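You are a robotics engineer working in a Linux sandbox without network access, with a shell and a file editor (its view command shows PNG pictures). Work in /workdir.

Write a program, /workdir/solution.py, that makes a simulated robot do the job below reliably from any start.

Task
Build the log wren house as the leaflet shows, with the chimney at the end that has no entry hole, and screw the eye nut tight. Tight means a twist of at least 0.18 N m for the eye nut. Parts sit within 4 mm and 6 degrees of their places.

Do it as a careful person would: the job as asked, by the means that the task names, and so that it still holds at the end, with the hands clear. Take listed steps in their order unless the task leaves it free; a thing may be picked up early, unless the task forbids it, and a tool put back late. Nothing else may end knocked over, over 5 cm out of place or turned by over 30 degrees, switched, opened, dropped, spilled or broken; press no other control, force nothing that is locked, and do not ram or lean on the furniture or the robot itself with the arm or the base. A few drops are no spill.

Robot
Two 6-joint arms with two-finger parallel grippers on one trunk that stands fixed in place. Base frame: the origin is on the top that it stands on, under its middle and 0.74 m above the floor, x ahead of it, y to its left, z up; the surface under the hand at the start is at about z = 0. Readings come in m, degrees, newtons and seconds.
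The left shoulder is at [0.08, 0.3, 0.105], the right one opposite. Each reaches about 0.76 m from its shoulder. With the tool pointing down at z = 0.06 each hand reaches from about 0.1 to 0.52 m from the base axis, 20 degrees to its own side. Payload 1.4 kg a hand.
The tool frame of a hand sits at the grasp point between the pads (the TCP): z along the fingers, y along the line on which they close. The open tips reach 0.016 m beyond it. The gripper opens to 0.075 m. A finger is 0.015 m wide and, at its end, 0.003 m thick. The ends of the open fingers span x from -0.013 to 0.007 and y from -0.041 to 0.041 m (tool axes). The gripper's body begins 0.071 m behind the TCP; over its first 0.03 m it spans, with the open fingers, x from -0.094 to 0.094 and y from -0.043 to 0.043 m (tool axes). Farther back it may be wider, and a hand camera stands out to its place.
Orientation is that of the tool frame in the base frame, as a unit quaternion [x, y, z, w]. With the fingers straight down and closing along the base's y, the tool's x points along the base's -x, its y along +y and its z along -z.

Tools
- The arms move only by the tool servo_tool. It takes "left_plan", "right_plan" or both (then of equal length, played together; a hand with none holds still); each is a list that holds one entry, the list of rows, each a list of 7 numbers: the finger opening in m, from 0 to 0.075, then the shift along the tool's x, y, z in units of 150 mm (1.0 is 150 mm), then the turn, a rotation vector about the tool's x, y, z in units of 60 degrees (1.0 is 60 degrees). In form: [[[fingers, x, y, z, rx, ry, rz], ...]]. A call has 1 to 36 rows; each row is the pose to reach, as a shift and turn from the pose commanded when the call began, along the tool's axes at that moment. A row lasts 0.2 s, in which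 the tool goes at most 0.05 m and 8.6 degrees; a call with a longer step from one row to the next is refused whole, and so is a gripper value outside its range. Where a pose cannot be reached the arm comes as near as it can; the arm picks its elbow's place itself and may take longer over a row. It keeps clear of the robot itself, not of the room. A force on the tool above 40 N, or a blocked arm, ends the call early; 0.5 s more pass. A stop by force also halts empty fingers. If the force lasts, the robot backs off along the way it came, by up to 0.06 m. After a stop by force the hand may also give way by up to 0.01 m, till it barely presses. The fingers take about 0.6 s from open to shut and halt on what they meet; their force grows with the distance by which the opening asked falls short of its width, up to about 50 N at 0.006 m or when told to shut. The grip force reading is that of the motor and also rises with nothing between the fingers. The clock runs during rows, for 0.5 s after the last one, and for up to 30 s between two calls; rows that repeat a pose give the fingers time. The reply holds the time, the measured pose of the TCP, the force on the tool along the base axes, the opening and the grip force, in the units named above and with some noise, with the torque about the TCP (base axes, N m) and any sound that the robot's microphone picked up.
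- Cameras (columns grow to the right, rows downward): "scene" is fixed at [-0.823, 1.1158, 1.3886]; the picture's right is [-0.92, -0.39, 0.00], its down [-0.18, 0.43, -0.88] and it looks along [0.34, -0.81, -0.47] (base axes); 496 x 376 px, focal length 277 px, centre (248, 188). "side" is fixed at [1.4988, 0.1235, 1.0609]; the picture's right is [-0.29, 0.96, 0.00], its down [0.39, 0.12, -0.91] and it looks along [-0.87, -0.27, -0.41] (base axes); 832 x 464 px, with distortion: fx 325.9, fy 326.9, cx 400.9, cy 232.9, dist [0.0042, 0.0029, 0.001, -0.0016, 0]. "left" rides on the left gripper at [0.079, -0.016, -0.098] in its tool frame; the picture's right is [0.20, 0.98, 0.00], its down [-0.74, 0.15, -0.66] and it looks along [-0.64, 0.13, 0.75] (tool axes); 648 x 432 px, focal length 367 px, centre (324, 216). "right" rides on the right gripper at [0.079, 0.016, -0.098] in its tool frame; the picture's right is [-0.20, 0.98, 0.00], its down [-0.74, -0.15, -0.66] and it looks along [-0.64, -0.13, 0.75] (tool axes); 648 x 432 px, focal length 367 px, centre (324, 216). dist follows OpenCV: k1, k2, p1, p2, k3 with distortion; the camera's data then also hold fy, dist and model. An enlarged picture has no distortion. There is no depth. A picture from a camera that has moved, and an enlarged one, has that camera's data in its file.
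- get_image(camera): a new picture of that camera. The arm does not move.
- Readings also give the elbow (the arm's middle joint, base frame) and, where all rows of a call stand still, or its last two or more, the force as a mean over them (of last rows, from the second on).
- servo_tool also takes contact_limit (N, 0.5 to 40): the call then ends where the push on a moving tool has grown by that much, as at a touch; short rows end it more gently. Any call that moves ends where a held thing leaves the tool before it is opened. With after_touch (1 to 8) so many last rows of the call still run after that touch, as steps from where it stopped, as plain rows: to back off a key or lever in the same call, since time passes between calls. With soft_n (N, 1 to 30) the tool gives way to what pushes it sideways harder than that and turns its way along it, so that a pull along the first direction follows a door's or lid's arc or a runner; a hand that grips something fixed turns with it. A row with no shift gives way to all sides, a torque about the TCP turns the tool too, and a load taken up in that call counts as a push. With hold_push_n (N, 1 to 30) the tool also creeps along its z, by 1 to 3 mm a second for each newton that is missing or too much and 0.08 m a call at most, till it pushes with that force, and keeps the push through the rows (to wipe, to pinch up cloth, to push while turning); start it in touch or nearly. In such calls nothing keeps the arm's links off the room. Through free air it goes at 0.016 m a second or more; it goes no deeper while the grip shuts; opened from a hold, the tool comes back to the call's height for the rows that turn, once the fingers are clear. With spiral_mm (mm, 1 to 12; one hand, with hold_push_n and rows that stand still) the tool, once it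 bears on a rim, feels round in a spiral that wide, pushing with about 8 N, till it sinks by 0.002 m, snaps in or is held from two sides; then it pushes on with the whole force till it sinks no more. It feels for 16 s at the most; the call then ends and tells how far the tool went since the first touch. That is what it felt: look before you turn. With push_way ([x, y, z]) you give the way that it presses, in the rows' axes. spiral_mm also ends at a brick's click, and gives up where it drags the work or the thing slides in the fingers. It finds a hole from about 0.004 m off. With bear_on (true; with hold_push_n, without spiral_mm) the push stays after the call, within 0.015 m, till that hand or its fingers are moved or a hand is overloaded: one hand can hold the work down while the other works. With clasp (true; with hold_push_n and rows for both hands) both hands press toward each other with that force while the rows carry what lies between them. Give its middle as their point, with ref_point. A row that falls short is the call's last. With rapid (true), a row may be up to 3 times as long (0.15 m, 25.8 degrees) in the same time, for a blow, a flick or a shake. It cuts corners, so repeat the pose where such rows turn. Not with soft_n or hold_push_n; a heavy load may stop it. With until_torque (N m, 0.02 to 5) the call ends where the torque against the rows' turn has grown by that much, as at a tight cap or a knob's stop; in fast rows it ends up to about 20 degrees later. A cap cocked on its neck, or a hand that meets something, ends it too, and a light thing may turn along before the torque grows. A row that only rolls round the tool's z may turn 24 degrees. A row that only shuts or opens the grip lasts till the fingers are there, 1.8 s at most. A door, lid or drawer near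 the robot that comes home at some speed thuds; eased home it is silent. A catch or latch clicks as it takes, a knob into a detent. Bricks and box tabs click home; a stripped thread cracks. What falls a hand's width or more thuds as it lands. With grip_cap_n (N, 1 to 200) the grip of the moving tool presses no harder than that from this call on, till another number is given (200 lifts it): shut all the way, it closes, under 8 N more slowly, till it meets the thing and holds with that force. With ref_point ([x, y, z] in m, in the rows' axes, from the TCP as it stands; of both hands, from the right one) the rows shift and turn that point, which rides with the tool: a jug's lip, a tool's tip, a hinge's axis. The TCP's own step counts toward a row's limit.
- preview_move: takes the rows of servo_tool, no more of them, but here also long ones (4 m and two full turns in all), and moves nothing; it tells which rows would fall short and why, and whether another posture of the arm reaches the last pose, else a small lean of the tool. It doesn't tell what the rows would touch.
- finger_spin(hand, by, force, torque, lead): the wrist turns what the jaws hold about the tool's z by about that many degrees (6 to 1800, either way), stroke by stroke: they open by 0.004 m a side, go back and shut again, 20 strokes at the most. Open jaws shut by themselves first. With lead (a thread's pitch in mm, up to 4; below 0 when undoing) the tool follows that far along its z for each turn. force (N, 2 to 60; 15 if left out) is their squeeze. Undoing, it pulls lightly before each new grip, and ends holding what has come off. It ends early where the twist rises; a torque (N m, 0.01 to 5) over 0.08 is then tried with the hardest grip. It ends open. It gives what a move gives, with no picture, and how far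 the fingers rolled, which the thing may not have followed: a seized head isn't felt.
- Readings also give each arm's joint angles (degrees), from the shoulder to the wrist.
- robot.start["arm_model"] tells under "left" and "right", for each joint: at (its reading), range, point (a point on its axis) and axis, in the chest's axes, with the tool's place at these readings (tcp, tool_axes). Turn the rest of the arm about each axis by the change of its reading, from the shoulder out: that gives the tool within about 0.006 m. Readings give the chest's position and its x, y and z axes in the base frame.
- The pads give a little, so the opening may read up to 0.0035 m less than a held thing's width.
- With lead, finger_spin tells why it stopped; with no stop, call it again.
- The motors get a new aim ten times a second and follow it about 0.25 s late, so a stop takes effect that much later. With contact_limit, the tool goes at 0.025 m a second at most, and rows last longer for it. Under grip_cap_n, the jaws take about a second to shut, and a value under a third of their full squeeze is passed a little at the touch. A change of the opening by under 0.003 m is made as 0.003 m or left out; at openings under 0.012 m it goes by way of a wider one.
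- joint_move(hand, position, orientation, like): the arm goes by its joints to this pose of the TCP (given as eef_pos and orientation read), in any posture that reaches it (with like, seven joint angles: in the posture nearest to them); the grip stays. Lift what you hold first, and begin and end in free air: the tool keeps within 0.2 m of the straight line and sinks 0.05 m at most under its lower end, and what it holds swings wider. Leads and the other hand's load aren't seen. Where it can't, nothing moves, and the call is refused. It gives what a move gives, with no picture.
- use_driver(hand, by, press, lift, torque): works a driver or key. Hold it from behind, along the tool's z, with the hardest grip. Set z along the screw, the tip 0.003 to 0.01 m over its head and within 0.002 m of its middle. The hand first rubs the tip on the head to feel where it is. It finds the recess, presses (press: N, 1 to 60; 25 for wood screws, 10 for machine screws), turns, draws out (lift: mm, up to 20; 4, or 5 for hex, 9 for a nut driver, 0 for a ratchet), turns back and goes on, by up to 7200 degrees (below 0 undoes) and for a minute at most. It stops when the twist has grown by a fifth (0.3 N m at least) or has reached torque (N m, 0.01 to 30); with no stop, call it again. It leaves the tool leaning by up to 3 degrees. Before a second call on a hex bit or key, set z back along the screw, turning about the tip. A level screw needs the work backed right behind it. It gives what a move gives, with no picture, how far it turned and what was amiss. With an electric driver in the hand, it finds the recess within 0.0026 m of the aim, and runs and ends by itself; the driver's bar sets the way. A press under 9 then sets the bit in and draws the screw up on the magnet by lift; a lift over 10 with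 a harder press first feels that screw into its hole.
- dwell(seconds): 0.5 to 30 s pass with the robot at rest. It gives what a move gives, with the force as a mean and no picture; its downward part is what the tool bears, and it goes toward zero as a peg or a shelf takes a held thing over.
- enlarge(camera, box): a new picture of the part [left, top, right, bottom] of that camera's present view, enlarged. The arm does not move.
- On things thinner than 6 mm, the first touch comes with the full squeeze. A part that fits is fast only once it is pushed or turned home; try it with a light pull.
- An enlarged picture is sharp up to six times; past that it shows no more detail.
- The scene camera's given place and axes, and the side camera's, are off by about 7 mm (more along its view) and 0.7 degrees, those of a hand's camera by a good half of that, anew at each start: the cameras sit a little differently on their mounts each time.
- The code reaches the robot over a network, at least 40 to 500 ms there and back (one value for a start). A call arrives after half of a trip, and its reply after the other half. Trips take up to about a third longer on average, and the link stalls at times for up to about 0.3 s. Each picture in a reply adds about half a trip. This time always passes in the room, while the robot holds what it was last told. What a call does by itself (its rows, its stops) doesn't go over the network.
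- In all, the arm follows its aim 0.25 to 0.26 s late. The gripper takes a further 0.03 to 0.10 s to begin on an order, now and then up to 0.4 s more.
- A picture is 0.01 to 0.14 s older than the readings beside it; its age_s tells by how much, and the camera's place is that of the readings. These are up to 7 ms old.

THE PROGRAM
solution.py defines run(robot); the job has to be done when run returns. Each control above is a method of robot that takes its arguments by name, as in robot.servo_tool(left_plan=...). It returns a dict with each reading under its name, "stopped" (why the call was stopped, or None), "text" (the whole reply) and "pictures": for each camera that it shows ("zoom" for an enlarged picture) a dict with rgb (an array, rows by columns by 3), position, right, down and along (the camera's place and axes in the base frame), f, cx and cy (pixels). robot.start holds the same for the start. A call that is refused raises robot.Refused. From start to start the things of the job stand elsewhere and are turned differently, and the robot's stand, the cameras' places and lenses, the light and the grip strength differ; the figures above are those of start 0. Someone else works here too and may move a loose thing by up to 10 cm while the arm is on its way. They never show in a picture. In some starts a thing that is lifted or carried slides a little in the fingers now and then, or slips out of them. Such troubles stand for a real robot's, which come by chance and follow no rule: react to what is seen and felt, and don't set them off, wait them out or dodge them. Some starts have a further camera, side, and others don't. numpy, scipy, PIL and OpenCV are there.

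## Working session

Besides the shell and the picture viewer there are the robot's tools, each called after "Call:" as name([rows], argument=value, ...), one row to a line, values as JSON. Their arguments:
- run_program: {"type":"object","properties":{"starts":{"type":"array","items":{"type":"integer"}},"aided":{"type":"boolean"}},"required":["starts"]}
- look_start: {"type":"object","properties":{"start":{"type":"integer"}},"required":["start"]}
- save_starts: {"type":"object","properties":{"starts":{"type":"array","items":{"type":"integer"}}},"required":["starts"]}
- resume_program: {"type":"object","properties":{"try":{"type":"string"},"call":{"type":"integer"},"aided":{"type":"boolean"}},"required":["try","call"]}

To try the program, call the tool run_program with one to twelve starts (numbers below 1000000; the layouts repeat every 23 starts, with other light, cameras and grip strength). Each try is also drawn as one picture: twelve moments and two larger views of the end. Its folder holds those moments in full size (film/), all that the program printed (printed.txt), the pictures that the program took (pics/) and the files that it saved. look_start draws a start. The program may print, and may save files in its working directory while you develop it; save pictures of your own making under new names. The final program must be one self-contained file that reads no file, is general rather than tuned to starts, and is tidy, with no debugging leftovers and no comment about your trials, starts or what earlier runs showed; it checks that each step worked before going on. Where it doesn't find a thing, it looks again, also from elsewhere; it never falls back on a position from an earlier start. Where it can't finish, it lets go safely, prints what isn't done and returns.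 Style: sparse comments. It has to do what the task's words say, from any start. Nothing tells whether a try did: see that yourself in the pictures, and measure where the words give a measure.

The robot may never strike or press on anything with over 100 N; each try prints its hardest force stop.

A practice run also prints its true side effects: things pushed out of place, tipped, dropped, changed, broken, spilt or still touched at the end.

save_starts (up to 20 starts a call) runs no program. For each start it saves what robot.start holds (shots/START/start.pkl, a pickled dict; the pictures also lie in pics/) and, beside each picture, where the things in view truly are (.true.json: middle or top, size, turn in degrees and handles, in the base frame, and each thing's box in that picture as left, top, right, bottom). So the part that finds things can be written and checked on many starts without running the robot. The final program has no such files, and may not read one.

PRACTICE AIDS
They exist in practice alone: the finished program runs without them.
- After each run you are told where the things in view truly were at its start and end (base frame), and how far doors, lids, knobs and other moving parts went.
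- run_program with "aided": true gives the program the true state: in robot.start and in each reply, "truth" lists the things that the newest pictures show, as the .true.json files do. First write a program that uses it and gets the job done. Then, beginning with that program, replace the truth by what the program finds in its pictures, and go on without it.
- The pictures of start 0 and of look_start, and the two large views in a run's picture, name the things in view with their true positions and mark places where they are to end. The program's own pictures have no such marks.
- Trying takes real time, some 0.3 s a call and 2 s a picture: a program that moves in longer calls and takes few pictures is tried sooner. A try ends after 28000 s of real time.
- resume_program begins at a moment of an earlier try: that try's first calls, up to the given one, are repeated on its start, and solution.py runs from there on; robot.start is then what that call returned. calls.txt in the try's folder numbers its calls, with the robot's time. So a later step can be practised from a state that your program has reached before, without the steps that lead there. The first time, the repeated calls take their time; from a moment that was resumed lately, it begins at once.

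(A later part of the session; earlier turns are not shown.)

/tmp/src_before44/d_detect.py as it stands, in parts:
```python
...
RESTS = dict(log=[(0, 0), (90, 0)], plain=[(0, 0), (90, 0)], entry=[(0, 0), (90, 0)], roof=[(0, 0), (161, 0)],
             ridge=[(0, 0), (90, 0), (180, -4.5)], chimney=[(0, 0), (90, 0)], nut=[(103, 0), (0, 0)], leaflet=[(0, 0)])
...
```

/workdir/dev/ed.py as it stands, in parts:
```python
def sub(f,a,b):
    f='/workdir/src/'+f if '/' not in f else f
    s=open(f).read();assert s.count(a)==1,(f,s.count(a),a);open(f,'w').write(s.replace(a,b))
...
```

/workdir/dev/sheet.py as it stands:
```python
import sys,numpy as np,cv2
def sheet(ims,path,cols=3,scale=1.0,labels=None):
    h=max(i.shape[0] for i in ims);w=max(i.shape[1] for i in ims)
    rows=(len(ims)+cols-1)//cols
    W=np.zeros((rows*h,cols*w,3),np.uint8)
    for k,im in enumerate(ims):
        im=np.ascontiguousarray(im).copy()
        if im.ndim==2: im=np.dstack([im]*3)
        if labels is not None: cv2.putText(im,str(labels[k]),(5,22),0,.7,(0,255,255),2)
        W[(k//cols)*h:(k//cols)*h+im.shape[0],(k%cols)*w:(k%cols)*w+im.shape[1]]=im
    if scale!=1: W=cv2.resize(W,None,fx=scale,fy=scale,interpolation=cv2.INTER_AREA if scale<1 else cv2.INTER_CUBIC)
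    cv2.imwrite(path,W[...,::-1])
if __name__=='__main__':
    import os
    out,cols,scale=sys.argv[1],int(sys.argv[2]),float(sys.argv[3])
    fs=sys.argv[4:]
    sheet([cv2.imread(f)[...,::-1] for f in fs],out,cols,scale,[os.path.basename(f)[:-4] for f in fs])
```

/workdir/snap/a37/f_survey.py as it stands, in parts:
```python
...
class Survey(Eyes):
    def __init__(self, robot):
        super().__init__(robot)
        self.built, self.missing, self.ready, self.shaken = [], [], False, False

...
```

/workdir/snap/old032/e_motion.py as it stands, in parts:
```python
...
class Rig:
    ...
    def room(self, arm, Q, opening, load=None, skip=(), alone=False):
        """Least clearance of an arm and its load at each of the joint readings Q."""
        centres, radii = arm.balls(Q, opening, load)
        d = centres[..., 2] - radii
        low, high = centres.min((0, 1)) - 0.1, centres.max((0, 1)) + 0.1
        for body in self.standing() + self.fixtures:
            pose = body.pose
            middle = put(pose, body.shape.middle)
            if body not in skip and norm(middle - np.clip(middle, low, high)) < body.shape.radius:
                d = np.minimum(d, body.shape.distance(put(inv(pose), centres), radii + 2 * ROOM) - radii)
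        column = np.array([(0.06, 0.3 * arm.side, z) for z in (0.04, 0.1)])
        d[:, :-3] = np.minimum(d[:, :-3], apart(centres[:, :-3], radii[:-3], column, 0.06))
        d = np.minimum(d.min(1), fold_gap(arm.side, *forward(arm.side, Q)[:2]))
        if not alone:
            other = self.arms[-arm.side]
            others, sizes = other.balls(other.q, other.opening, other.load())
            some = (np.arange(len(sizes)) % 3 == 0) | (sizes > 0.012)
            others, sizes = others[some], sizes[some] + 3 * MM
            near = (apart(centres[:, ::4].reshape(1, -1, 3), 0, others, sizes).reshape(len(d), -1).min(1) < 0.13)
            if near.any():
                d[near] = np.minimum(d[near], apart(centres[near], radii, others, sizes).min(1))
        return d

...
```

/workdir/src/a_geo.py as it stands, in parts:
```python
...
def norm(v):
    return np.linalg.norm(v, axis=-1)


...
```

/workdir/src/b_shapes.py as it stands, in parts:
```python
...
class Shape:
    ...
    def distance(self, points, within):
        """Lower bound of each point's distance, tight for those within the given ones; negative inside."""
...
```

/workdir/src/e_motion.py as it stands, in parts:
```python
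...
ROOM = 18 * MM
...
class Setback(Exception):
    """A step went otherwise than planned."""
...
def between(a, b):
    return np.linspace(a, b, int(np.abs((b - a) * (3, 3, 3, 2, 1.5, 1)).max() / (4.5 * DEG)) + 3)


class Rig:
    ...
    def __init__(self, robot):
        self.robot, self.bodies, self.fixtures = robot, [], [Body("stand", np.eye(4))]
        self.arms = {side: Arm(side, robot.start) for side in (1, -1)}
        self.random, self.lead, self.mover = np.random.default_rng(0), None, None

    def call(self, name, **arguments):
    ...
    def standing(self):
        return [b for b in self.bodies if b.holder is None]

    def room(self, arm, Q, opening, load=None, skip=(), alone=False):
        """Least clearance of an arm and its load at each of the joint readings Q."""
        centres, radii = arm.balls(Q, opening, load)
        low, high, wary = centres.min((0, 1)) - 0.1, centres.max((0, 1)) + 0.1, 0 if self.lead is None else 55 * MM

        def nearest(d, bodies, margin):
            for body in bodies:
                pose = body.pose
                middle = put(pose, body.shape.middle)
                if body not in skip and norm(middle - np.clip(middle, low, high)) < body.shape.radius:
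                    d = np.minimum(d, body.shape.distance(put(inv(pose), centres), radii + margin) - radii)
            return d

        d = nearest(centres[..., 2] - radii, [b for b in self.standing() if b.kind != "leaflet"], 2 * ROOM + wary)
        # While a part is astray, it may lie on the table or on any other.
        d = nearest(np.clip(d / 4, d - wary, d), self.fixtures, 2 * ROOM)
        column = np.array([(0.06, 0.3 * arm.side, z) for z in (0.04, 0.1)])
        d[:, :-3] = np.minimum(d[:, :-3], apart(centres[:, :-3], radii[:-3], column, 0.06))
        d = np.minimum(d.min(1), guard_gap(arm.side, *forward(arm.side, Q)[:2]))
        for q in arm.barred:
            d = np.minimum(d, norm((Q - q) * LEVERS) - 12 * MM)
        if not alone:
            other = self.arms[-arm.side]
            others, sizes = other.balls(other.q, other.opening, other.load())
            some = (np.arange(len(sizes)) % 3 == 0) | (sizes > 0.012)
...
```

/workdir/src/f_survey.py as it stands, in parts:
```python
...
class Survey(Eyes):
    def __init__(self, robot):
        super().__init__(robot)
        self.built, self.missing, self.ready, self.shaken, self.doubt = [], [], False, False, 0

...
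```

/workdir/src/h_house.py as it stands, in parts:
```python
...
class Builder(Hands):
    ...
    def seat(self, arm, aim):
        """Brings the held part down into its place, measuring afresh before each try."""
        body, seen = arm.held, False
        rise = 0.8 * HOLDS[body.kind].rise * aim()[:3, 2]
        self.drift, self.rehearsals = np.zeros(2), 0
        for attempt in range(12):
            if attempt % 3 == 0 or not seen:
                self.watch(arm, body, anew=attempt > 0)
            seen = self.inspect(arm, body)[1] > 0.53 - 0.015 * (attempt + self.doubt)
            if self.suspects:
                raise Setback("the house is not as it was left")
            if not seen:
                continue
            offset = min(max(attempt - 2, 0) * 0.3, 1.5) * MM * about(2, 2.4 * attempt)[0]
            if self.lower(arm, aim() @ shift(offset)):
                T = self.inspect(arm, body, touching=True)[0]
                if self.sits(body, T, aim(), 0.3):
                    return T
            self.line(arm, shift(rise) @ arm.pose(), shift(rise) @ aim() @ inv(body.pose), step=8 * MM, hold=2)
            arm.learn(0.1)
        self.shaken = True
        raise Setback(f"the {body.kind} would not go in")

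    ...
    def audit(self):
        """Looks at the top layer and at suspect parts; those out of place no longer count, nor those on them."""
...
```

```bash
cd /workdir; cat dev/t49.py; echo ------; cat dev/t66.py; echo ------; cat dev/mk.py; echo -----; cat dev/build.py; echo ----; cat dev/sum.py; echo; cat dev/ev.sh; cat dev/f.sh
```

```text
from lib import *
from fake import Fake
import lib
for n in map(int,sys.argv[1:]):
  for seed in range(int(os.environ.get('N',1))):
    job=undump(f'/tmp/scene{n}.pkl');job.robot=Fake();costs=[];job.clearings=[2,4,6,9,12];job.suspects=[];job.tight=False;job.doubt=0;job.random=np.random.default_rng(seed);t0=time.time()
    rng=np.random.default_rng(seed)
    if seed:
        for b in job.loose():b.set(shift(*rng.normal(size=2)*.002,0)@b.pose@flat(0,0,rng.normal()*.02*(b.kind!='nut')))
    lib.note=lambda what,*a:costs.append(a[1]) if a[0]=='cost' else None
    line=[]
    def move(body,arm,k,meeting,goal):
        line.append((body.kind[:2] if not callable(goal) or meeting else '')+f'{costs[-1]:.0f}'+('R' if meeting else '')+('' if callable(goal) else 'd'))
        if callable(goal):body.set(goal());job.accept(body,goal)
        else:body.set(goal)
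    job.move=move
    try:
        while len(job.built)<19 and len(line)<30:job.advance()
    except Setback as e:line.append('X '+str(e))
    print(n,seed,' '.join(line),f'({time.time()-t0:.0f}s)',flush=True)
------
from lib import *
run=sys.argv[1]
job=restore(run,int(sys.argv[2]))
for k in map(int,sys.argv[3:]):
    W,loose,marks,bodies=loadfit(run,k)
    st=W[0].stances[W[0].side];arm=job.arms[W[0].side];T=arm.pose(st.q);built=[b for b in bodies if b.aim and b.holder is None]
    for dz in (0,-10,-20,-30,-45):
        Q=arm.joints(shift(0,0,dz*MM)@T)[None];c,r=arm.balls(Q,max(st.opening,0))
        D=np.array([b.shape.distance(put(inv(b.pose),c[0]),0.2)-r for b in built]);d=D.min(0)
        far=np.flatnonzero(r>6.5*MM);i=far[d[far].argmin()]
        print(k,dz,'%.1f'%(d[i]*1e3),put(inv(arm.pose(Q[0])),c[0][i])*1e3,r[i]*1e3,built[D[:,i].argmin()].kind,'tcp',T[:3,3]*1e3)
------
"""mk.py NAME [body]: dev solution.py on a snapshot of src."""
import sys,shutil
name=sys.argv[1];shutil.rmtree(f'/workdir/snap/{name}',ignore_errors=True);shutil.copytree('/workdir/src',f'/workdir/snap/{name}')
body=sys.argv[2] if len(sys.argv)>2 else 'lib.run(robot)'
open('/workdir/solution.py','w').write(f'''import sys,os;sys.path.insert(0,'/workdir/dev');os.environ['SRC']='/workdir/snap/{name}'
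import lib
from lib import *
def run(robot):
    begin(robot)
    try:
        {body}
    except Exception: say(traceback.format_exc())
''')
-----
"""Concatenates src into a self-contained solution.py without the note() calls, and lints it."""
import ast,glob,sys,re
text='\n\n\n'.join(open(f).read().strip('\n') for f in sorted(glob.glob('/workdir/src/*.py')))+'\n'
drop=set()
for n in ast.walk(ast.parse(text)):
    if isinstance(n,ast.Expr) and isinstance(n.value,ast.Call) and getattr(n.value.func,'id','')=='note':drop|=set(range(n.lineno-1,n.end_lineno))
text='\n'.join(l for i,l in enumerate(text.split('\n')) if i not in drop);text=re.sub(r'\n{4,}','\n\n\n',text)
tree=ast.parse(text)
for f in ast.walk(tree):
    if isinstance(f,ast.FunctionDef):
        st={n.id for n in ast.walk(f) if isinstance(n,ast.Name) and isinstance(n.ctx,ast.Store)}|{a.arg for a in f.args.args}
        ld={n.id for n in ast.walk(f) if isinstance(n,ast.Name) and isinstance(n.ctx,ast.Load)}
        for v in st-ld-{'_','self'}:print('unused',f.name,v)
words=re.findall(r'\w+',text)
for n in ast.walk(tree):
    name=n.name if isinstance(n,(ast.FunctionDef,ast.ClassDef)) else n.id if isinstance(n,ast.Name) and n.id.isupper() else n.attr if isinstance(n,ast.Attribute) and isinstance(n.ctx,ast.Store) else None
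    if name and words.count(name)<2:print('once',name)
long=[i+1 for i,l in enumerate(text.split('\n')) if len(l)>120];print(len(text.split('\n')),'lines; long:',len(long),long[:60])
open(sys.argv[1] if len(sys.argv)>1 else '/workdir/solution.py','w').write(text)
----
import sys,re,glob
import numpy as np
for d in sorted(glob.glob(f'/workdir/runs/{sys.argv[1]}*')):
    print('==',d[14:]);L=open(d+'/log.txt').read().split('\n');reh=pk=0;on=False;last=''
    for l in L:
        on=on or 'CHECKPOINT' in l or len(sys.argv)>2
        if not on:
            if re.search('Traceback|Error|Setback',l):print(l[:170])
            continue
        if 'rehearse' in l:reh+=1
        elif 'peck' in l:pk+=1
        elif ' PLAN ' in l:last=re.sub(r' +',' ',l);reh=pk=0;last=' '.join(last.split(' ')[3:5])+(' L' if 'left' in l else ' R')
        elif 'PLACED' in l:print(f"{last} r{reh}p{pk} {l.split()[5]}{l.split()[0]}]",end='; ')
        elif re.search('SETBACK|LOST|STOPPED|DETOUR|RELAY|FOUND|TEXT|Error|NUT dwell',l):print('\n  ',re.sub(' +',' ',l)[:130],end='')
    print('\n  end',[l for l in L if l.startswith('[')][-1][:14])

# ev.sh RUN: main events
for d in runs/$1*; do echo "== $d"; grep -E "MODE|DROP|SETBACK|LOST|FOUND|DETOUR|RELAY|GAVE|DONE|OUT|Error|Traceback|STOPPED|check " $d/log.txt | grep -v "slipped out" | sed 's/  */ /g; s/\[ /[/g; s/ \]/]/g; s/ [0-9]*s\]/]/' | cut -c1-${2:-120}; done
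f () { awk -v a=$2 -v b=$3 '{k=substr($1,2)+0} k>=a&&k<=b' runs/$1*/log.txt | sed 's/  */ /g; s/\[ /[/g; s/ \]/]/g; s/ [0-9]*s\]/]/' | grep -v -E "cost|CHECK" | cut -c1-${4:-140}; }
```

```bash
cd /workdir/dev; cat lib.py; cat ed.py; ls /tmp/scene*.pkl; (time python t49.py 0 1 2 3 4 5 6 7 8 9) > /tmp/t49a_before.txt 2>&1 & (time python t49.py 10 11 12 13 14 15 16 17 18 19) > /tmp/t49b_before.txt 2>&1; wait; cat /tmp/t49a_before.txt /tmp/t49b_before.txt
```

```text
import os
os.environ['OMP_NUM_THREADS']=os.environ['OPENBLAS_NUM_THREADS']='1'
import glob,pickle,sys,time,copy,traceback
STATE=dict(calls=0,fits=0,log=None,clock=0,save=False)
def fmt(a):
    return ' '.join(f'{x:.2f}' if isinstance(x,(float,np.floating)) or (isinstance(x,np.ndarray) and x.ndim==0) else str(x) for x in a)
def say(*a):
    t=f"[{STATE['calls']} {STATE['clock']:.0f}s] "+fmt(a)
    if STATE['log']:print(t,file=STATE['log'],flush=True)
    else:print(t)
def note(what,*a):
    if what=='call':
        STATE['calls']+=1;STATE['clock']=a[2].get('clock',STATE['clock']);STATE['reply']=a[2] if 'clock' in a[2] else STATE.get('reply')
        if 'truth' in a[2]:STATE['truth']=a[2]['truth']
        if a[2].get('stopped'):say('STOPPED',a[0],a[2]['stopped'])
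        for l in a[2].get('text','').split('\n'):
            if l and not l.startswith(('clock','left_','right_','chest','head pan','left joints','right joints','stops so far','stopped in row')) and 'clock' in a[2]:say('  TEXT',l[:200])
    elif what=='log':
        if not str(a[0]).startswith(('  guess','   settle','sight','fingers')) or STATE['calls']>45:say(*a)
    elif what=='plan':
        job,b,arm,k,aim,meeting=a;G=HOLDS[b.kind].reaches[k];T=aim() if callable(aim) else aim;job.robot.shut=HOLDS[b.kind].widths[k]-.001
        if meeting:say('RELAY',b.kind,arm.name,meeting[1][:3,3]*1e3,rotvec(meeting[1])/DEG,meeting[0],HOLDS[b.kind].grasps[meeting[0]][:3,3]*1e3)
        say('PLAN' if callable(aim) else 'DETOUR',len(job.built),b.kind,b.pose[:3,3],arm.name,G[:3,3]*1e3,'lean',math.acos(-G[2,2])/DEG,'roll',math.asin(G[2,1])/DEG,T[:3,3]*1e3,arm.model.joints(T@HOLDS[b.kind].grasps[k])/DEG)
    elif what=='checkpoint':
        if STATE['save']:checkpoint(a[0])
    elif what=='search':
        if STATE['save']:dump((a[0],pack(a[1]),STATE.get('truth')),f"search{STATE['calls']}.pkl")
    elif what=='views':
        if STATE['save']:dump(a,'survey.pkl')
    elif what=='measure':
        rig,views,loose,marks,scores=a;STATE['fits']+=1;k=STATE['calls']
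        say(' fit',*[f"{b.kind} {scores[b]:.2f} d={b.var.x[:3]*1e3} {b.var.x[3:]/DEG}" for b in loose[:2]],'|'+' '.join(f'{scores[b]:.2f}' for b in loose[2:]),*([f'marks {np.mean([scores[b] for b in marks]):.2f}']+[f'{views[0].stances[v.side].slack.x/DEG}' for v in views[:2]] if marks and views else []))
        if STATE['save']:
            dump((pack(views),loose,marks,rig.bodies),f'fit{k}.pkl')
def pack(views):
    W=[]
    for v in views:
        w=copy.copy(v);w.rgb=cv2.imencode('.jpg',v.rgb,[cv2.IMWRITE_JPEG_QUALITY,96])[1];W.append(w)
    return W
def unpack(W):
    for w in W:w.rgb=cv2.imdecode(w.rgb,1)
    return W
for _f in sorted(glob.glob(os.environ.get('SRC','/workdir/src')+'/*.py')):
    exec(compile(open(_f).read(),_f,'exec'))
sys.path.insert(0,'/workdir/dev')
from sheet import sheet
np.set_printoptions(precision=2,suppress=True,linewidth=200)
class P(pickle.Pickler):
    def persistent_id(s,o):
        if isinstance(o,Shape):return next(k for k,v in SHAPES.items() if v is o)
        if o is STATE.get('robot',s) or type(o).__name__=='Fake':return 'robot'
        if getattr(o,'__name__','')=='<lambda>':return 'robot'
class U(pickle.Unpickler):
    def persistent_load(s,k):return STATE.get('robot') if k=='robot' else SHAPES[k]
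def dump(o,f):
    with open(f,'wb') as h:P(h).dump(o)
def undump(f):return U(open(f,'rb')).load()
def loadfit(run,k):
    W,loose,marks,bodies=undump(glob.glob(f'/workdir/runs/{run}*')[0]+f'/fit{k}.pkl')
    for w in W:w.rgb=cv2.imdecode(w.rgb,1)
    return W,loose,marks,bodies
def begin(robot):STATE.update(robot=robot,log=open('log.txt','w'),save=True)
def checkpoint(job):dump((job,STATE['calls']),f"ck{STATE['calls']}.pkl");say('CHECKPOINT cpu',time.process_time())
def restore(run,k):
    job,STATE['calls']=undump(glob.glob(f'/workdir/runs/{run}*')[0]+f'/ck{k}.pkl');return job
def draw(view,bodies,others=(),up=1,edges=None):
    im=cv2.resize(view.rgb,None,fx=up,fy=up,interpolation=cv2.INTER_CUBIC) if up!=1 else view.rgb.copy()
    bl=Blockers(view,[*bodies,*others])
    for b in bodies:
        e=Edges(view,b,bl,1.2*MM,limit=2000)
        if not e.count: continue
        a=e.agreement()
        for p,k in zip((e.uv+.5)*up-.5,a):
            cv2.circle(im,tuple(np.round(p*16).astype(int).tolist()),12,(0,255,0) if k>.3 else (0,120,255),-1,cv2.LINE_AA,4)
    return im
def readq(side,r):
    a=np.delete(r[('left','right')[side<0]+'_joint angles'],2)*DEG
    return np.array([-side*a[0],a[1],a[2],a[3],side*(a[4]-math.pi/2),-side*a[5]])
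def known1(job):
    for s,x in pickle.load(open('/workdir/dev/cal1f.pkl','rb')).items():job.arms[s].model.var.x=x
    job.bodies=[Body(k,p) for k,p in pickle.load(open('/workdir/dev/scene1.pkl','rb'))[0]]
    job.fixtures.append(Body('leaflet',flat(.6028,.055,-3.7*DEG)))
def sub(f,a,b):
    f='/workdir/src/'+f if '/' not in f else f
    s=open(f).read();assert s.count(a)==1,(f,s.count(a),a);open(f,'w').write(s.replace(a,b))
def between(f,a,b,new):
    f='/workdir/src/'+f if '/' not in f else f
    s=open(f).read();i=s.index(a);j=s.index(b,i) if b else len(s);open(f,'w').write(s[:i]+new+s[j:])
/tmp/scene0.pkl
/tmp/scene1.pkl
/tmp/scene10.pkl
/tmp/scene11.pkl
/tmp/scene12.pkl
/tmp/scene13.pkl
/tmp/scene14.pkl
/tmp/scene15.pkl
/tmp/scene16.pkl
/tmp/scene17.pkl
/tmp/scene18.pkl
/tmp/scene19.pkl
/tmp/scene2.pkl
/tmp/scene3.pkl
/tmp/scene4.pkl
/tmp/scene5.pkl
/tmp/scene6.pkl
/tmp/scene7.pkl
/tmp/scene8.pkl
/tmp/scene9.pkl
0 0 2 3 2 2 2 3 3 3 3 4 3 lo9d 3 2 1 0 0 ri8d 3 2 nu10d 4 (53s)
1 0 2 3 2 2 2 3 3 3 3 4 3 lo7d 2 1 3 0 1 ri7d 3 2 4 (64s)
2 0 2 3 2 2 2 3 2 2 3 4 3 4 5 1 0 0 ri10d 3 2 nu9d 4 (48s)
3 0 3 3 2 2 2 3 3 3 3 4 3 5 2 1 0 0 4 8 5 (37s)
4 0 2 3 2 2 2 3 2 3 3 4 3 5 2 5 0 1 3 2 nu9d 4 (40s)
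5 0 2 3 2 2 2 3 3 3 3 4 4 5 2 2 0 0 4 2 nu11d 4 (37s)
6 0 2 3 2 2 2 3 2 3 3 4 lo7d 3 lo8d 3 2 2 0 0 4 2 nu9d 4 (68s)
7 0 2 3 2 2 2 3 3 3 3 4 4 lo7d 3 2 1 0 0 3 2 nu11d 4 (39s)
8 0 2 3 2 2 2 3 2 2 3 4 3 3 2 4 0 0 4 ch4d 2 nu8d 4 (52s)
9 0 2 3 2 2 2 3 3 3 3 4 3 7 2 1 0 0 4 2 nu9d 4 (39s)

real	7m56.664s
user	7m47.954s
sys	0m0.364s
10 0 2 3 2 2 2 3 2 3 3 4 3 7 2 1 0 0 4 6 nu9d 4 (41s)
11 0 2 3 2 2 2 2 2 3 3 4 3 6 1 2 0 0 5 2 nu9d 4 (46s)
12 0 2 3 2 2 2 3 2 3 3 4 4 4 2 1 0 0 3 2 5 (37s)
13 0 2 3 2 2 2 3 3 3 3 4 3 4 3 3 0 0 6 3 nu8d 4 (36s)
14 0 2 3 2 2 2 3 3 3 3 4 4 7 2 6 0 0 4 3 nu9d 4 (34s)
15 0 3 3 2 2 2 3 3 4 3 lo7d 3 7 lo9d 3 2 6 0 0 4 2 nu8d 4 (75s)
16 0 2 3 2 2 2 3 2 3 3 4 3 7 2 1 0 0 4 3 nu8d 4 (42s)
17 0 2 2 2 2 2 2 2 2 2 3 3 4 1 2 0 0 ri7d 3 2 nu11d 4 (48s)
18 0 2 3 2 2 2 3 2 2 3 4 3 lo8d 3 2 1 0 0 ri7d 3 2 nu9d 4 (53s)
19 0 2 3 2 2 2 3 2 3 3 4 3 6 2 1 0 0 4 3 nu13d 4 (34s)

real	7m27.048s
user	7m21.232s
sys	0m0.392s
```

```bash
cd /workdir/dev; cp -r ../src /tmp/src_before46; python - <<'E'
from ed import *
sub('e_motion.py','''        low, high, wary = centres.min((0, 1)) - 0.1, centres.max((0, 1)) + 0.1, 0 if self.lead is None else 55 * MM

        def nearest(d, bodies, margin):
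            for body in bodies:
                pose = body.pose
                middle = put(pose, body.shape.middle)
                if body not in skip and norm(middle - np.clip(middle, low, high)) < body.shape.radius:
                    d = np.minimum(d, body.shape.distance(put(inv(pose), centres), radii + margin) - radii)
            return d

        d = nearest(centres[..., 2] - radii, [b for b in self.standing() if b.kind != "leaflet"], 2 * ROOM + wary)
        # While a part is astray, it may lie on the table or on any other.
        d = nearest(np.clip(d / 4, d - wary, d), self.fixtures, 2 * ROOM)
''','''        low, high = centres.min((0, 1)) - 0.1, centres.max((0, 1)) + 0.1

        def nearest(d, bodies, sizes, margin):
            for body in bodies:
                pose = body.pose
                middle = put(pose, body.shape.middle)
                if body not in skip and norm(middle - np.clip(middle, low, high)) < body.shape.radius:
                    d = np.minimum(d, body.shape.distance(put(inv(pose), centres), sizes + margin) - sizes)
            return d

        # The bulk of the hand is less surely placed than its tips, and a part that is astray may lie anywhere.
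        bulky, wary = radii + (radii > 6.5 * MM) * max(5 - self.doubt, 0) * MM, 55 * MM * (self.lead is not None)
        d = nearest(centres[..., 2] - radii, [b for b in self.standing() if b.kind != "leaflet"], bulky, 2 * ROOM + wary)
        d = nearest(np.clip(d / 4, d - wary, d), self.fixtures, radii, 2 * ROOM)
''')
sub('e_motion.py','''        self.random, self.lead, self.mover = np.random.default_rng(0), None, None
''','''        self.random, self.lead, self.mover, self.doubt = np.random.default_rng(0), None, None, 0
''')
sub('f_survey.py','''self.built, self.missing, self.ready, self.shaken, self.doubt = [], [], False, False, 0''','''self.built, self.missing, self.ready, self.shaken = [], [], False, False''')
E
(time python t49.py 0 1 2 3 4 5 6 7 8 9) > /tmp/t49a.txt 2>&1 & (time python t49.py 10 11 12 13 14 15 16 17 18 19) > /tmp/t49b.txt 2>&1; wait; cat /tmp/t49a.txt /tmp/t49b.txt
```

```text
0 0 3 4 3 3 3 5 3 4 4 6 5 lo10d 4 2 1 0 0 ri8d 3 2 nu10d 4 (49s)
1 0 3 4 3 3 3 4 3 4 4 6 5 lo8d 3 1 3 0 1 ri7d 3 2 4 (54s)
2 0 3 4 3 3 3 5 3 4 4 5 5 6 5 1 0 0 ri10d 3 2 nu9d 4 (46s)
3 0 3 3 3 3 3 4 4 5 5 5 5 5 2 1 0 0 4 8 5 (35s)
4 0 3 4 3 3 3 4 3 4 5 6 5 6 2 5 0 1 3 2 nu9d 4 (38s)
5 0 3 3 3 4 3 4 4 5 5 6 5 6 2 2 0 0 4 3 nu11d 4 (35s)
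6 0 3 4 3 3 3 5 4 6 5 6 lo8d 4 lo10d 5 2 2 0 0 4 2 nu9d 4 (66s)
7 0 3 4 3 4 3 5 4 5 5 6 5 lo8d 4 2 1 0 0 3 2 nu11d 4 (39s)
8 0 3 4 3 3 3 5 4 4 4 5 5 7 2 5 0 0 4 ch5d 2 nu8d 4 (51s)
9 0 3 4 3 3 3 5 4 4 4 6 5 7 2 1 0 0 4 2 nu9d 4 (37s)

real	7m30.465s
user	7m25.270s
sys	0m0.410s
10 0 3 4 3 3 3 5 3 4 4 6 4 lo9d 4 2 1 0 0 4 ch4d 2 nu9d 4 (59s)
11 0 3 3 3 3 3 3 3 4 4 6 4 5 1 2 0 0 5 2 nu9d 4 (40s)
12 0 3 4 3 3 3 5 3 4 4 5 5 5 2 1 0 0 3 2 5 (34s)
13 0 3 4 3 3 3 5 4 4 4 6 5 6 3 3 0 0 6 7 nu9d 4 (36s)
14 0 3 4 3 4 3 5 4 5 4 6 5 7 2 6 0 0 4 3 nu9d 4 (34s)
15 0 3 4 3 3 3 5 4 5 5 lo9d 5 7 lo11d 5 2 6 0 0 4 2 nu9d 4 (75s)
16 0 3 4 3 3 3 5 3 4 4 6 5 7 2 1 0 0 4 5 nu8d 4 (40s)
17 0 3 3 nu8d 3 3 3 3 3 3 4 5 4 4 1 2 0 0 ri7d 3 2 4 (53s)
18 0 3 4 3 3 3 5 3 3 4 5 5 lo10d 4 2 1 0 0 ri7d 3 3 nu9d 4 (53s)
19 0 3 4 3 3 3 5 4 4 4 6 5 6 2 1 0 0 4 8 nu13d 4 (33s)

real	7m38.454s
user	7m29.582s
sys	0m0.318s
```

```bash
cd /workdir/dev; python - <<'E'
from ed import *
between('e_motion.py','''        low, high = centres.min((0, 1)) - 0.1''','''        column = np.array''','''        low, high = centres.min((0, 1)) - 0.1, centres.max((0, 1)) + 0.1
        # The bulk of the hand keeps farther off the parts than its tips; a part that is astray may lie anywhere.
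        reserve, wary = (radii > 6.5 * MM) * max(5 - self.doubt, 0) * MM, 55 * MM * (self.lead is not None)

        def nearest(d, bodies, margin):
            for body in bodies:
                pose, sizes = body.pose, radii + reserve * (body.kind in RESTS)
                middle = put(pose, body.shape.middle)
                if body not in skip and norm(middle - np.clip(middle, low, high)) < body.shape.radius:
                    d = np.minimum(d, body.shape.distance(put(inv(pose), centres), sizes + margin) - sizes)
            return d

        d = nearest(centres[..., 2] - radii, [b for b in self.standing() if b.kind != "leaflet"], 2 * ROOM + wary)
        d = nearest(np.clip(d / 4, d - wary, d), self.fixtures, 2 * ROOM)
''')
sub('h_house.py','''        body, seen = arm.held, False
        rise = 0.8''','''        body, seen, checked, count = arm.held, False, [], len(self.built)
        rise = 0.8''')
sub('h_house.py','''            if self.suspects:
                raise Setback("the house is not as it was left")
            if not seen:
''','''            if any(part not in checked for part in self.suspects):
                checked, seen = checked + self.suspects, False
                self.audit()
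            if len(self.built) < count:
                raise Setback("the house is not as it was left")
            if not seen:
''')
E
sed -n 1,60p ../src/d_detect.py; (time python t49.py 0 1 6 10 13 17 19 ) > /tmp/t49a.txt 2>&1 & (time python t49.py 15 16 18 3 7 8) > /tmp/t49b.txt 2>&1; wait; cat /tmp/t49a.txt /tmp/t49b.txt
```

```text
# ---------------------------------------------------------------- finding parts by colour and outline

COLOUR = dict(base="wood", cleats="wood", log="wood", ridge="wood", plain="red", entry="red", roof="green", nut="brass",
              chimney="stone", leaflet="paper")
# Roll and pitch (degrees) with which each kind can lie on the table; the usual one first.
RESTS = dict(log=[(0, 0), (90, 0)], plain=[(0, 0), (90, 0)], entry=[(0, 0), (90, 0)], roof=[(0, 0), (161, 0)],
             ridge=[(0, 0), (90, 0), (180, -4.5)], chimney=[(0, 0), (90, 0)], nut=[(103, 0), (0, 0)], leaflet=[(0, 0)])
TWINS = dict(log=[EX * math.pi / 2], ridge=[EZ * math.pi])


def ramp(x, low, high):
    return np.clip((x - low) / (high - low), 0, 1)


def chroma(rgb):
    """Redness, yellowness and brightness as logarithms."""
    mix = np.array([[1, 0, 0.3], [-1, 1, 0.5], [0, -1, 0.2]], np.float32)
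    return np.log(cv2.GaussianBlur(rgb.astype(np.float32), (0, 0), 0.9) + 3) @ mix


def ground(view, pixels, height=0.0):
    """Where the sight lines of pixels meet a level plane."""
    C = view.camera()[0]
    rays = np.insert((pixels - view.centre) / view.f, 2, 1, axis=-1) @ C[:3, :3].T
    return C[:3, 3] + rays * ((C[2, 3] - height) / np.maximum(-rays[..., 2], 0.05))[..., None]


class Table:
    """The table's colour in each camera, and its extent."""

    def __init__(self, views):
        self.low, self.high = np.array([-0.06, -0.4]), np.array([0.78, 0.4])
        self.colours = {side: self.colour([v for v in views if v.side == side]) for side in (1, -1)}

    def uncovered(self, view, stride=4):
        """The pixels in which the table shows, with whatever lies on it."""
        size = view.size // stride
        points = ground(view, (np.mgrid[:size[0], :size[1]].T.reshape(-1, 2) + 0.5) * stride - 0.5)
        free = ((points[:, :2] > self.low) & (points[:, :2] < self.high)).all(1)
        free[free] = ~Blockers(view, []).hide(points[free])
        free = cv2.resize(free.reshape(size[::-1]).astype(np.float32), tuple(view.size.tolist()))
        return (cv2.erode(free, np.ones((5, 5))) > 0.7) & (view.rgb.max(2) > 14)

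    def colour(self, views):
        samples = np.concatenate([chroma(v.rgb)[self.uncovered(v) & (np.abs(v.rgb[..., 0] - 168.0) < 78)][::7]
                                  for v in views])
        hue = samples[:, 0] - 0.55 * samples[:, 1]
        counts, bins = np.histogram(hue[samples[:, 1] > np.percentile(samples[:, 1], 20)], 100, (-0.5, 0.5))
        mode = bins[np.convolve(counts, np.hanning(9), "same").argmax()]
        return np.median(samples[np.abs(hue - mode) < 0.04], axis=0)

    def find_sides(self, views):
        """Its sides are where the brightness falls most on the way out."""
        ys = np.arange(0.36, 0.56, 0.002)
        for side, bound in ((1, self.high), (-1, self.low)):
            points, falls = np.stack(np.meshgrid(np.arange(0.15, 0.75, 0.01), side * ys, 0.0), -1)[:, :, 0], 0
            for view in views:
                uv = view.project(view.camera()[0], points)[0]
                seen = view.within(uv)
                seen[seen] = ~Blockers(view, []).hide(points[seen])
0 0 2 3 2 2 2 3 3 3 3 4 3 lo9d 3 2 1 0 0 ri8d 3 2 nu10d 4 (53s)
1 0 2 3 2 2 2 3 3 3 3 4 3 lo7d 2 1 3 0 1 ri7d 3 2 4 (65s)
6 0 2 3 2 2 2 3 2 3 3 4 lo7d 3 lo8d 3 2 2 0 0 4 2 nu9d 4 (74s)
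10 0 2 3 2 2 2 3 2 3 3 4 3 lo8d 3 2 1 0 0 4 ch4d 2 nu9d 4 (66s)
13 0 2 3 2 2 2 3 3 3 3 4 3 4 3 3 0 0 6 7 nu9d 4 (42s)
17 0 2 2 nu8d 2 2 2 2 2 2 2 3 3 4 1 2 0 0 ri7d 3 2 4 (60s)
19 0 2 3 2 2 2 3 2 3 3 5 4 4 2 1 0 0 4 8 nu13d 4 (34s)

real	6m35.404s
user	6m25.971s
sys	0m0.323s
15 0 3 3 2 2 2 3 3 4 3 lo7d 3 7 lo9d 3 2 6 0 0 4 2 nu9d 4 (80s)
16 0 2 3 2 2 2 3 2 3 3 4 3 7 2 1 0 0 4 5 nu8d 4 (44s)
18 0 2 3 2 2 2 3 2 2 3 4 3 lo8d 3 2 1 0 0 ri7d 3 3 nu9d 4 (57s)
3 0 3 3 2 2 2 3 3 3 3 4 3 5 2 1 0 0 4 8 5 (38s)
7 0 2 3 2 2 2 3 3 3 3 4 4 lo7d 3 2 1 0 0 3 2 nu11d 4 (43s)
8 0 2 3 2 2 2 3 2 2 3 4 3 3 2 4 0 0 4 ch5d 2 nu8d 4 (58s)

real	5m21.115s
user	5m14.895s
sys	0m0.354s
```

```bash
cd /workdir/dev; sed -n 60,260p ../src/d_detect.py; python build.py /tmp/sol.py; awk 'length>120 {print NR": "$0}' /tmp/sol.py
```

```text
                seen[seen] = ~Blockers(view, []).hide(points[seen])
                bright = np.log(view.sample(uv)[..., 1] + 3.0)
                falls += (np.clip(bright[:-3] - bright[3:], -0.4, 0.4) * (seen[:-3] & seen[3:])).sum(1)
            bound[1] = side * (ys[falls.argmax()] - 2 * MM)

    def sides(self, y):
        """Distance to the nearer side."""
        return np.minimum(y - self.low[1], self.high[1] - y)

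    def shows(self, view, colour):
        """From 1 where the colour shows on the table to -1 where another does; 0 where the table is hidden."""
        free = self.uncovered(view)
        return ((2 * likeness(view.rgb, self.colours[view.side], colour, free) - 1) * free).astype(np.float32)


def likeness(rgb, table, colour, free):
    """How much each pixel has a part's colour, from 0 to 1."""
    red, yellow, bright = np.moveaxis(chroma(rgb) - table, 2, 0)
    hue = red - 0.55 * yellow
    if colour == "wood":
        return ramp(hue, 0.035, 0.105) * ramp(cv2.dilate(hue, np.ones((5, 5))), 0.55, 0.4)
    if colour == "red":
        return ramp(hue, 0.28, 0.42)
    if colour == "green":
        return ramp(red, -0.22, -0.36) * ramp(hue, -0.1, -0.2) * ramp(rgb[..., 0] * 1.0, 235, 215)
    if colour == "brass":
        return cv2.dilate(ramp(yellow - 1.5 * hue, 0.3, 0.55) * ramp(hue, 0.03, -0.03) * ramp(yellow, 0.1, 0.25), np.ones((3, 3)))
    if colour == "paper":
        return ramp(yellow, -0.13, -0.23)
    around = np.where(free, bright, np.median(np.r_[bright[free], 0]))
    around = cv2.medianBlur(((around + 3) * 50).clip(0, 255).astype(np.uint8), 121) / 50 - 3
    return ramp(around - bright - 2.5 * yellow, 0.4, 0.7) * ramp(yellow, 0, -0.08) * ramp(np.abs(hue), 0.16, 0.08)


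def resting(kind, roll, pitch):
    """The pose in which a part lies with its middle over the origin."""
    shape, T = SHAPES[kind], turn(EY * pitch * DEG) @ turn(EX * roll * DEG)
    return shift(*-put(T, shape.middle)[:2], -put(T, shape.corners)[:, 2].min()) @ T


class Clues:
    """Where some views show a colour that no known body accounts for."""

    def __init__(self, views, table, bodies, colour):
        self.views, self.colour, self.maps = views, colour, [table.shows(v, colour) for v in views]
        self.explain(*bodies)

    def explain(self, *bodies):
        """A known body may hide the sought one, and its own colour tells nothing."""
        for (view, field), body in itertools.product(zip(self.views, self.maps), bodies):
            C, covered = view.camera()[0], np.zeros(field.shape, np.uint8)
            for piece in body.shape.pieces:
                uv = view.project(C, put(body.state(view.stances)[0], piece))[0]
                if uv.min() > -5e3:
                    outline = cv2.convexHull(uv.round().astype(np.int32))
                    cv2.fillConvexPoly(covered, outline, 1)
                    cv2.polylines(covered, [outline], True, 1, 4)
            alike = body.kind == "leaflet" or self.colour in (COLOUR[body.kind], "paper", "stone")
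            field[covered > 0] = np.maximum(field[covered > 0], 0) * (not alike)

    def weigh(self, shape, poses):
        """Evidence for each pose: the colour on the shape, less that just round it."""
        points, total = put(poses, shape.probes).astype(np.float32), np.zeros(len(poses))
        for view, field in zip(self.views, self.maps):
            uv = view.project(view.camera()[0].astype(np.float32), points)[0].astype(np.float32)
            on, off = np.split(cv2.remap(field, uv, None, cv2.INTER_LINEAR), 2, axis=1)
            total += on.mean(1) - 0.7 * np.maximum(off, 0).mean(1)
        return total

    def climb(self, shape, poses, freedom, sizes, random, keep=40):
        """Improves the best of the poses by random shifts and turns in the given freedoms; gives them, best first."""
        for size in sizes:
            poses = poses[np.argsort(-self.weigh(shape, poses))[:keep]]
            steps = random.normal(size=(len(poses), 12, 6)) * freedom * size * MM
            steps[:, 0] = 0
            R = Rotation.from_rotvec(steps[..., 3:].reshape(-1, 3) / shape.radius).as_matrix().reshape(-1, 12, 3, 3)
            middle = put(poses, shape.middle)[:, None]
            tries = frame(R, middle + steps[..., :3] - (R @ middle[..., None])[..., 0]) @ poses[:, None]
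            best = self.weigh(shape, tries.reshape(-1, 4, 4)).reshape(-1, 12).argmax(1)
            poses, keep = tries[np.arange(len(poses)), best], max(6, int(keep * 0.7))
        return poses[np.argsort(-self.weigh(shape, poses))]

    def guess(self, kind, rest, random, tried, count=1200):
        """The likeliest pose of a part that lies in the given way, away from the tried ones; None without a trace."""
        shape, lying = SHAPES["board" if kind == "roof" else kind], resting(kind, *rest)
        inner = put(lying, np.split(shape.probes, 2)[0])
        spots = [ground(v, np.argwhere(cv2.erode(field, np.ones((3, 3))) > 0.4)[::3, ::-1], inner[:, 2].mean())
                 for v, field in zip(self.views, self.maps)]
        cells = np.unique((np.concatenate(spots)[:, :2] / (6 * MM)).round(), axis=0) * 6 * MM
        for T in tried if shape.radius < 0.05 else ():
            cells = cells[norm(cells - put(T, shape.middle)[:2]) > 35 * MM]
        if not len(cells):
            return None
        at, anchors = random.choice(cells, count), 0.7 * random.choice(inner, count) * (1, 1, 0)
        poses = flat(*at.T, random.uniform(-1, 1, count) * (0.3 if kind == "leaflet" else math.pi)) @ frame(t=-anchors) @ lying
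        sizes = np.array([10, 8, 6, 4, 3, 2, 1.2]) * min(1.0, shape.radius / 0.06)
        poses = self.climb(shape, poses, (1, 1, 0, 0, 0, 1), sizes, random)
        T = next((T for T in poses if all(gap(T, other)[0] > 12 * MM for other in tried)), poses[0])
        note("log", "  guess", kind, rest, self.weigh(shape, T[None])[0], T[:3, 3] * 1e3)
        return T if self.weigh(shape, T[None])[0] > 0.12 else None


def relief(bodies, points):
    """Height of the bodies' top surface over points of the table."""
    height = np.zeros(len(points))
    for body in bodies:
        T, shape = inv(body.pose), body.shape
        near = np.flatnonzero(norm((points - put(body.pose, shape.middle))[:, :2]) < shape.radius)
        for planes in shape.planes:
            up = planes[:, :3] @ T[:3, 2] + 1e-9
            z = -(put(T, points[near]) @ planes[:, :3].T + planes[:, 3]) / up
            top, bottom = z[:, up > 0].min(1), z[:, up < 0].max(1)
            height[near] = np.maximum(height[near], top * (top > bottom))
    return height


class Heap(Clues):
    """Clues to a part that has come down on others: its colour, lines that no known body has, and what can bear it."""
    WAYS, CELL, CELLS = 8, 2.5 * MM, 280

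    def __init__(self, views, table, bodies, kind, spot, random):
        super().__init__(views, table, bodies, COLOUR[kind])
        self.kind, self.shape, self.spot, self.random = kind, SHAPES[kind], spot[:2], random
        self.lines = [self.strange_lines(view, table, bodies) for view in views]
        self.points = random.choice(self.shape.balls, 60)
        self.corner = self.spot - self.CELL * self.CELLS / 2
        grid = np.insert(self.corner + np.indices((self.CELLS,) * 2).reshape(2, -1).T * self.CELL, 2, 0, axis=1)
        # The second relief leaves out what may overhang the part.
        self.reliefs = [relief(some, grid) for some in (bodies, [b for b in bodies if b.pose[2, 3] < 0.015])]
        self.reliefs = np.reshape(self.reliefs, (2, self.CELLS, self.CELLS))

    def strange_lines(self, view, table, bodies):
        """For each direction, how near each pixel is to such a line, less what is usual round it."""
        colour = tones(cv2.GaussianBlur(view.rgb.astype(np.float32), (0, 0), 0.8))
        gx, gy = (cv2.Sobel(colour, cv2.CV_32F, *order, scale=125) for order in ((1, 0), (0, 1)))
        found = cv2.Canny(gx.astype(np.int16), gy.astype(np.int16), 20, 40, L2gradient=True) * table.uncovered(view)
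        along = 0.5 * np.arctan2(2 * (gx * gy).sum(2), (gx * gx - gy * gy).sum(2)) + math.pi / 2
        blockers, maps = Blockers(view, bodies), []
        for e in (Edges(view, body, blockers, 0, limit=2000) for body in bodies):
            dashes = e.uv[:, None] + e.tangent[:, None] * ((-3,), (3,))
            cv2.polylines(found, dashes.round().astype(np.int32), False, 0, 4)
        for way in np.arange(self.WAYS) * math.pi / self.WAYS:
            free = (found == 0) | (np.abs(wrap(along - way, math.pi)) > 16 * DEG)
            away = np.minimum(cv2.distanceTransform(free.astype(np.uint8), cv2.DIST_L2, 3), 30)
            near = np.exp(-0.5 * (away / 3.5) ** 2)
            maps.append(near - cv2.blur(near, (41, 41)))
        return np.array(maps)

    def sunk(self, poses, level):
        """How far each pose is too low to rest on a relief."""
        p = put(poses, self.points)
        cells = np.clip(((p[..., :2] - self.corner) / self.CELL + 0.5).astype(int), 0, self.CELLS - 1)
        return (self.reliefs[level, cells[..., 0], cells[..., 1]] - p[..., 2]).max(1)

    def weigh(self, shape, poses):
        total = 0.4 * super().weigh(SHAPES["board"] if self.kind == "roof" else shape, poses)
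        total -= 30 * np.clip(np.minimum(*np.abs([self.sunk(poses, 0), self.sunk(poses, 1)])) - 4 * MM, 0, 15 * MM)
        some = np.arange(len(shape.points))[::len(shape.points) // 250 + 1]
        for view, lines in zip(self.views, self.lines):
            T = inv(view.camera()[0]) @ poses
            n, i = np.nonzero(shape.outlined(unit(-T[:, None, :3, 3] @ T[:, :3, :3] - shape.middle), some))
            points, along = ((T[n, :3, :3] @ v[some[i], :, None])[..., 0] for v in (shape.points, shape.along))
            uv, local = view.project(np.eye(4), points + T[n, :3, 3])
            dx, dy = (along[:, :2] * local[:, 2:] - local[:, :2] * along[:, 2:]).T
            way = np.round(np.arctan2(dy, dx) / math.pi * self.WAYS).astype(int) % self.WAYS
            u, v = np.clip(uv.round().astype(int), 0, view.size - 1).T
            total += np.bincount(n, lines[way, v, u] * view.within(uv)) / np.bincount(n)
        return total

    def dropped(self, count):
        """Random poses round the spot, each tilted until the part rests as low as it can."""
        rests, random, middle = RESTS[self.kind], self.random, self.shape.middle
        level, at = (random.random((count, 1)) < 0.15) * 1, self.spot + random.normal(size=(count, 2)) * 0.07
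        at = np.insert(at, 2, 0, axis=1)
        lying = [resting(self.kind, s * roll, pitch)[:3, :3] for roll, pitch in rests[:1] + rests for s in (1, -1)]
        R = about(2, random.uniform(0, 2 * math.pi, count)) @ random.choice(lying, count)
        z = self.sunk(frame(R, at - R @ middle), level)
        for step, across in itertools.product(np.array([32, 20, 12, 7, 4, 2]) * DEG, (90, 0)):
            axis = unit(R @ self.shape.long * (1, 1, 0) + 1e-6 * EX) @ about(2, across * DEG)
            for tilted in [Rotation.from_rotvec(axis * s * step).as_matrix() @ R for s in (1, -1)]:
                lower = self.sunk(frame(tilted, at - tilted @ middle), level)
                R, z = np.where((lower < z)[:, None, None], tilted, R), np.minimum(lower, z)
        return frame(R, at + z[:, None] * EZ - R @ middle)

    def guesses(self):
        """A few likely poses of the part, unlike each other."""
        found, corners = [], self.shape.corners
        for T in self.climb(self.shape, self.dropped(8000), 1, (5, 4, 3, 3, 2, 2, 1.2), self.random, 100):
            if all(norm(put(T, corners) - put(other, corners)).max() > 12 * MM for other in found):
                found.append(T)
        return found[:4]
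unused robot_pieces d
unused leaflet_pieces d
unused unseen_pieces d
2464 lines; long: 17 [370, 372, 883, 951, 1313, 1329, 1465, 1513, 1562, 1584, 1644, 1854, 1870, 1875, 1926, 2000, 2350]
370:              board=lambda d: (roof_pieces(d)[0][:1], []), unseen=unseen_pieces, palm=lambda d: ([box((-95, 10), 128, (-86, -61))], []), stand=robot_pieces,
372:              log=log_pieces, base=base_pieces, plate=plate_pieces, cleats=cleat_pieces, roof=roof_pieces, ridge=ridge_pieces,
883:         return cv2.dilate(ramp(yellow - 1.5 * hue, 0.3, 0.55) * ramp(hue, 0.03, -0.03) * ramp(yellow, 0.1, 0.25), np.ones((3, 3)))
951:         poses = flat(*at.T, random.uniform(-1, 1, count) * (0.3 if kind == "leaflet" else math.pi)) @ frame(t=-anchors) @ lying
1313:                     nearest = tree[1:2] + sorted(tree[:1] + tree[2:], key=lambda way: norm((way[-1] - via) * weight))[:2]
1329:         self.play(arm, [q for a, b in zip(corners, corners[1:]) for q in paced(arm.side, between(a, b), 40 * MM)], hold=2)
1465:                 T = clues.climb(SHAPES["plate"], poses, np.array([1, 1, 0, 0.3, 0.3, 0.6]), (6, 5, 4, 3, 2), self.random, 12)[0]
1513:         twins = TWINS.get(body.kind, []) + [EX * a * DEG for a in (45, -45) if body.askew and body.kind == "log"] if twins else []
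1562:             self.shaken |= bool(self.built) and self.lead[2] > 0.03 and norm((self.lead - self.base.pose[:3, 3])[:2]) < 0.2
1584:             if arm.held is None and any(self.face(arm, points, np.add(reach, more), rise, unlike=unlike) for more in (0, 0.1)):
1644:             if abs(unit(sight)[1]) > 0.3 and view.within(uv).all() and not Blockers(view, self.bodies).hide(points).any():
1854:         goals = {arm: [(aim, self.setting(arm, parts[0], aim(), hold.rise * aim()[:3, 2], hold.unfit, 2)) for aim in aims]
1870:                     cost = 0.5 * self.setting(arm, body, spot, LIFT * EZ, np.where(start < np.inf, 0, hold.unfit)) + later + 2
1875:                 end = np.min([cost for _, cost in onward[taker]] + [hold.unfit + np.inf], axis=0) + hold.costs + hold.slanted
1926:         slides = self.random.normal(size=(14, 6)) * (1, 0, 1, 0, 1 / body.shape.radius, 0) * np.linspace(4, 9, 14)[:, None]
2000:             spots = shift(0, 0, height * MM) @ np.concatenate([self.spots(body, 30, (s * roll, pitch)) for s in (1, -1)])
2350:             return wrap(self.bearing(arm, nut) - yaw_of(nut.pose) + FORK_END - math.pi / 2, math.pi) - FORK_END + math.pi / 2
```

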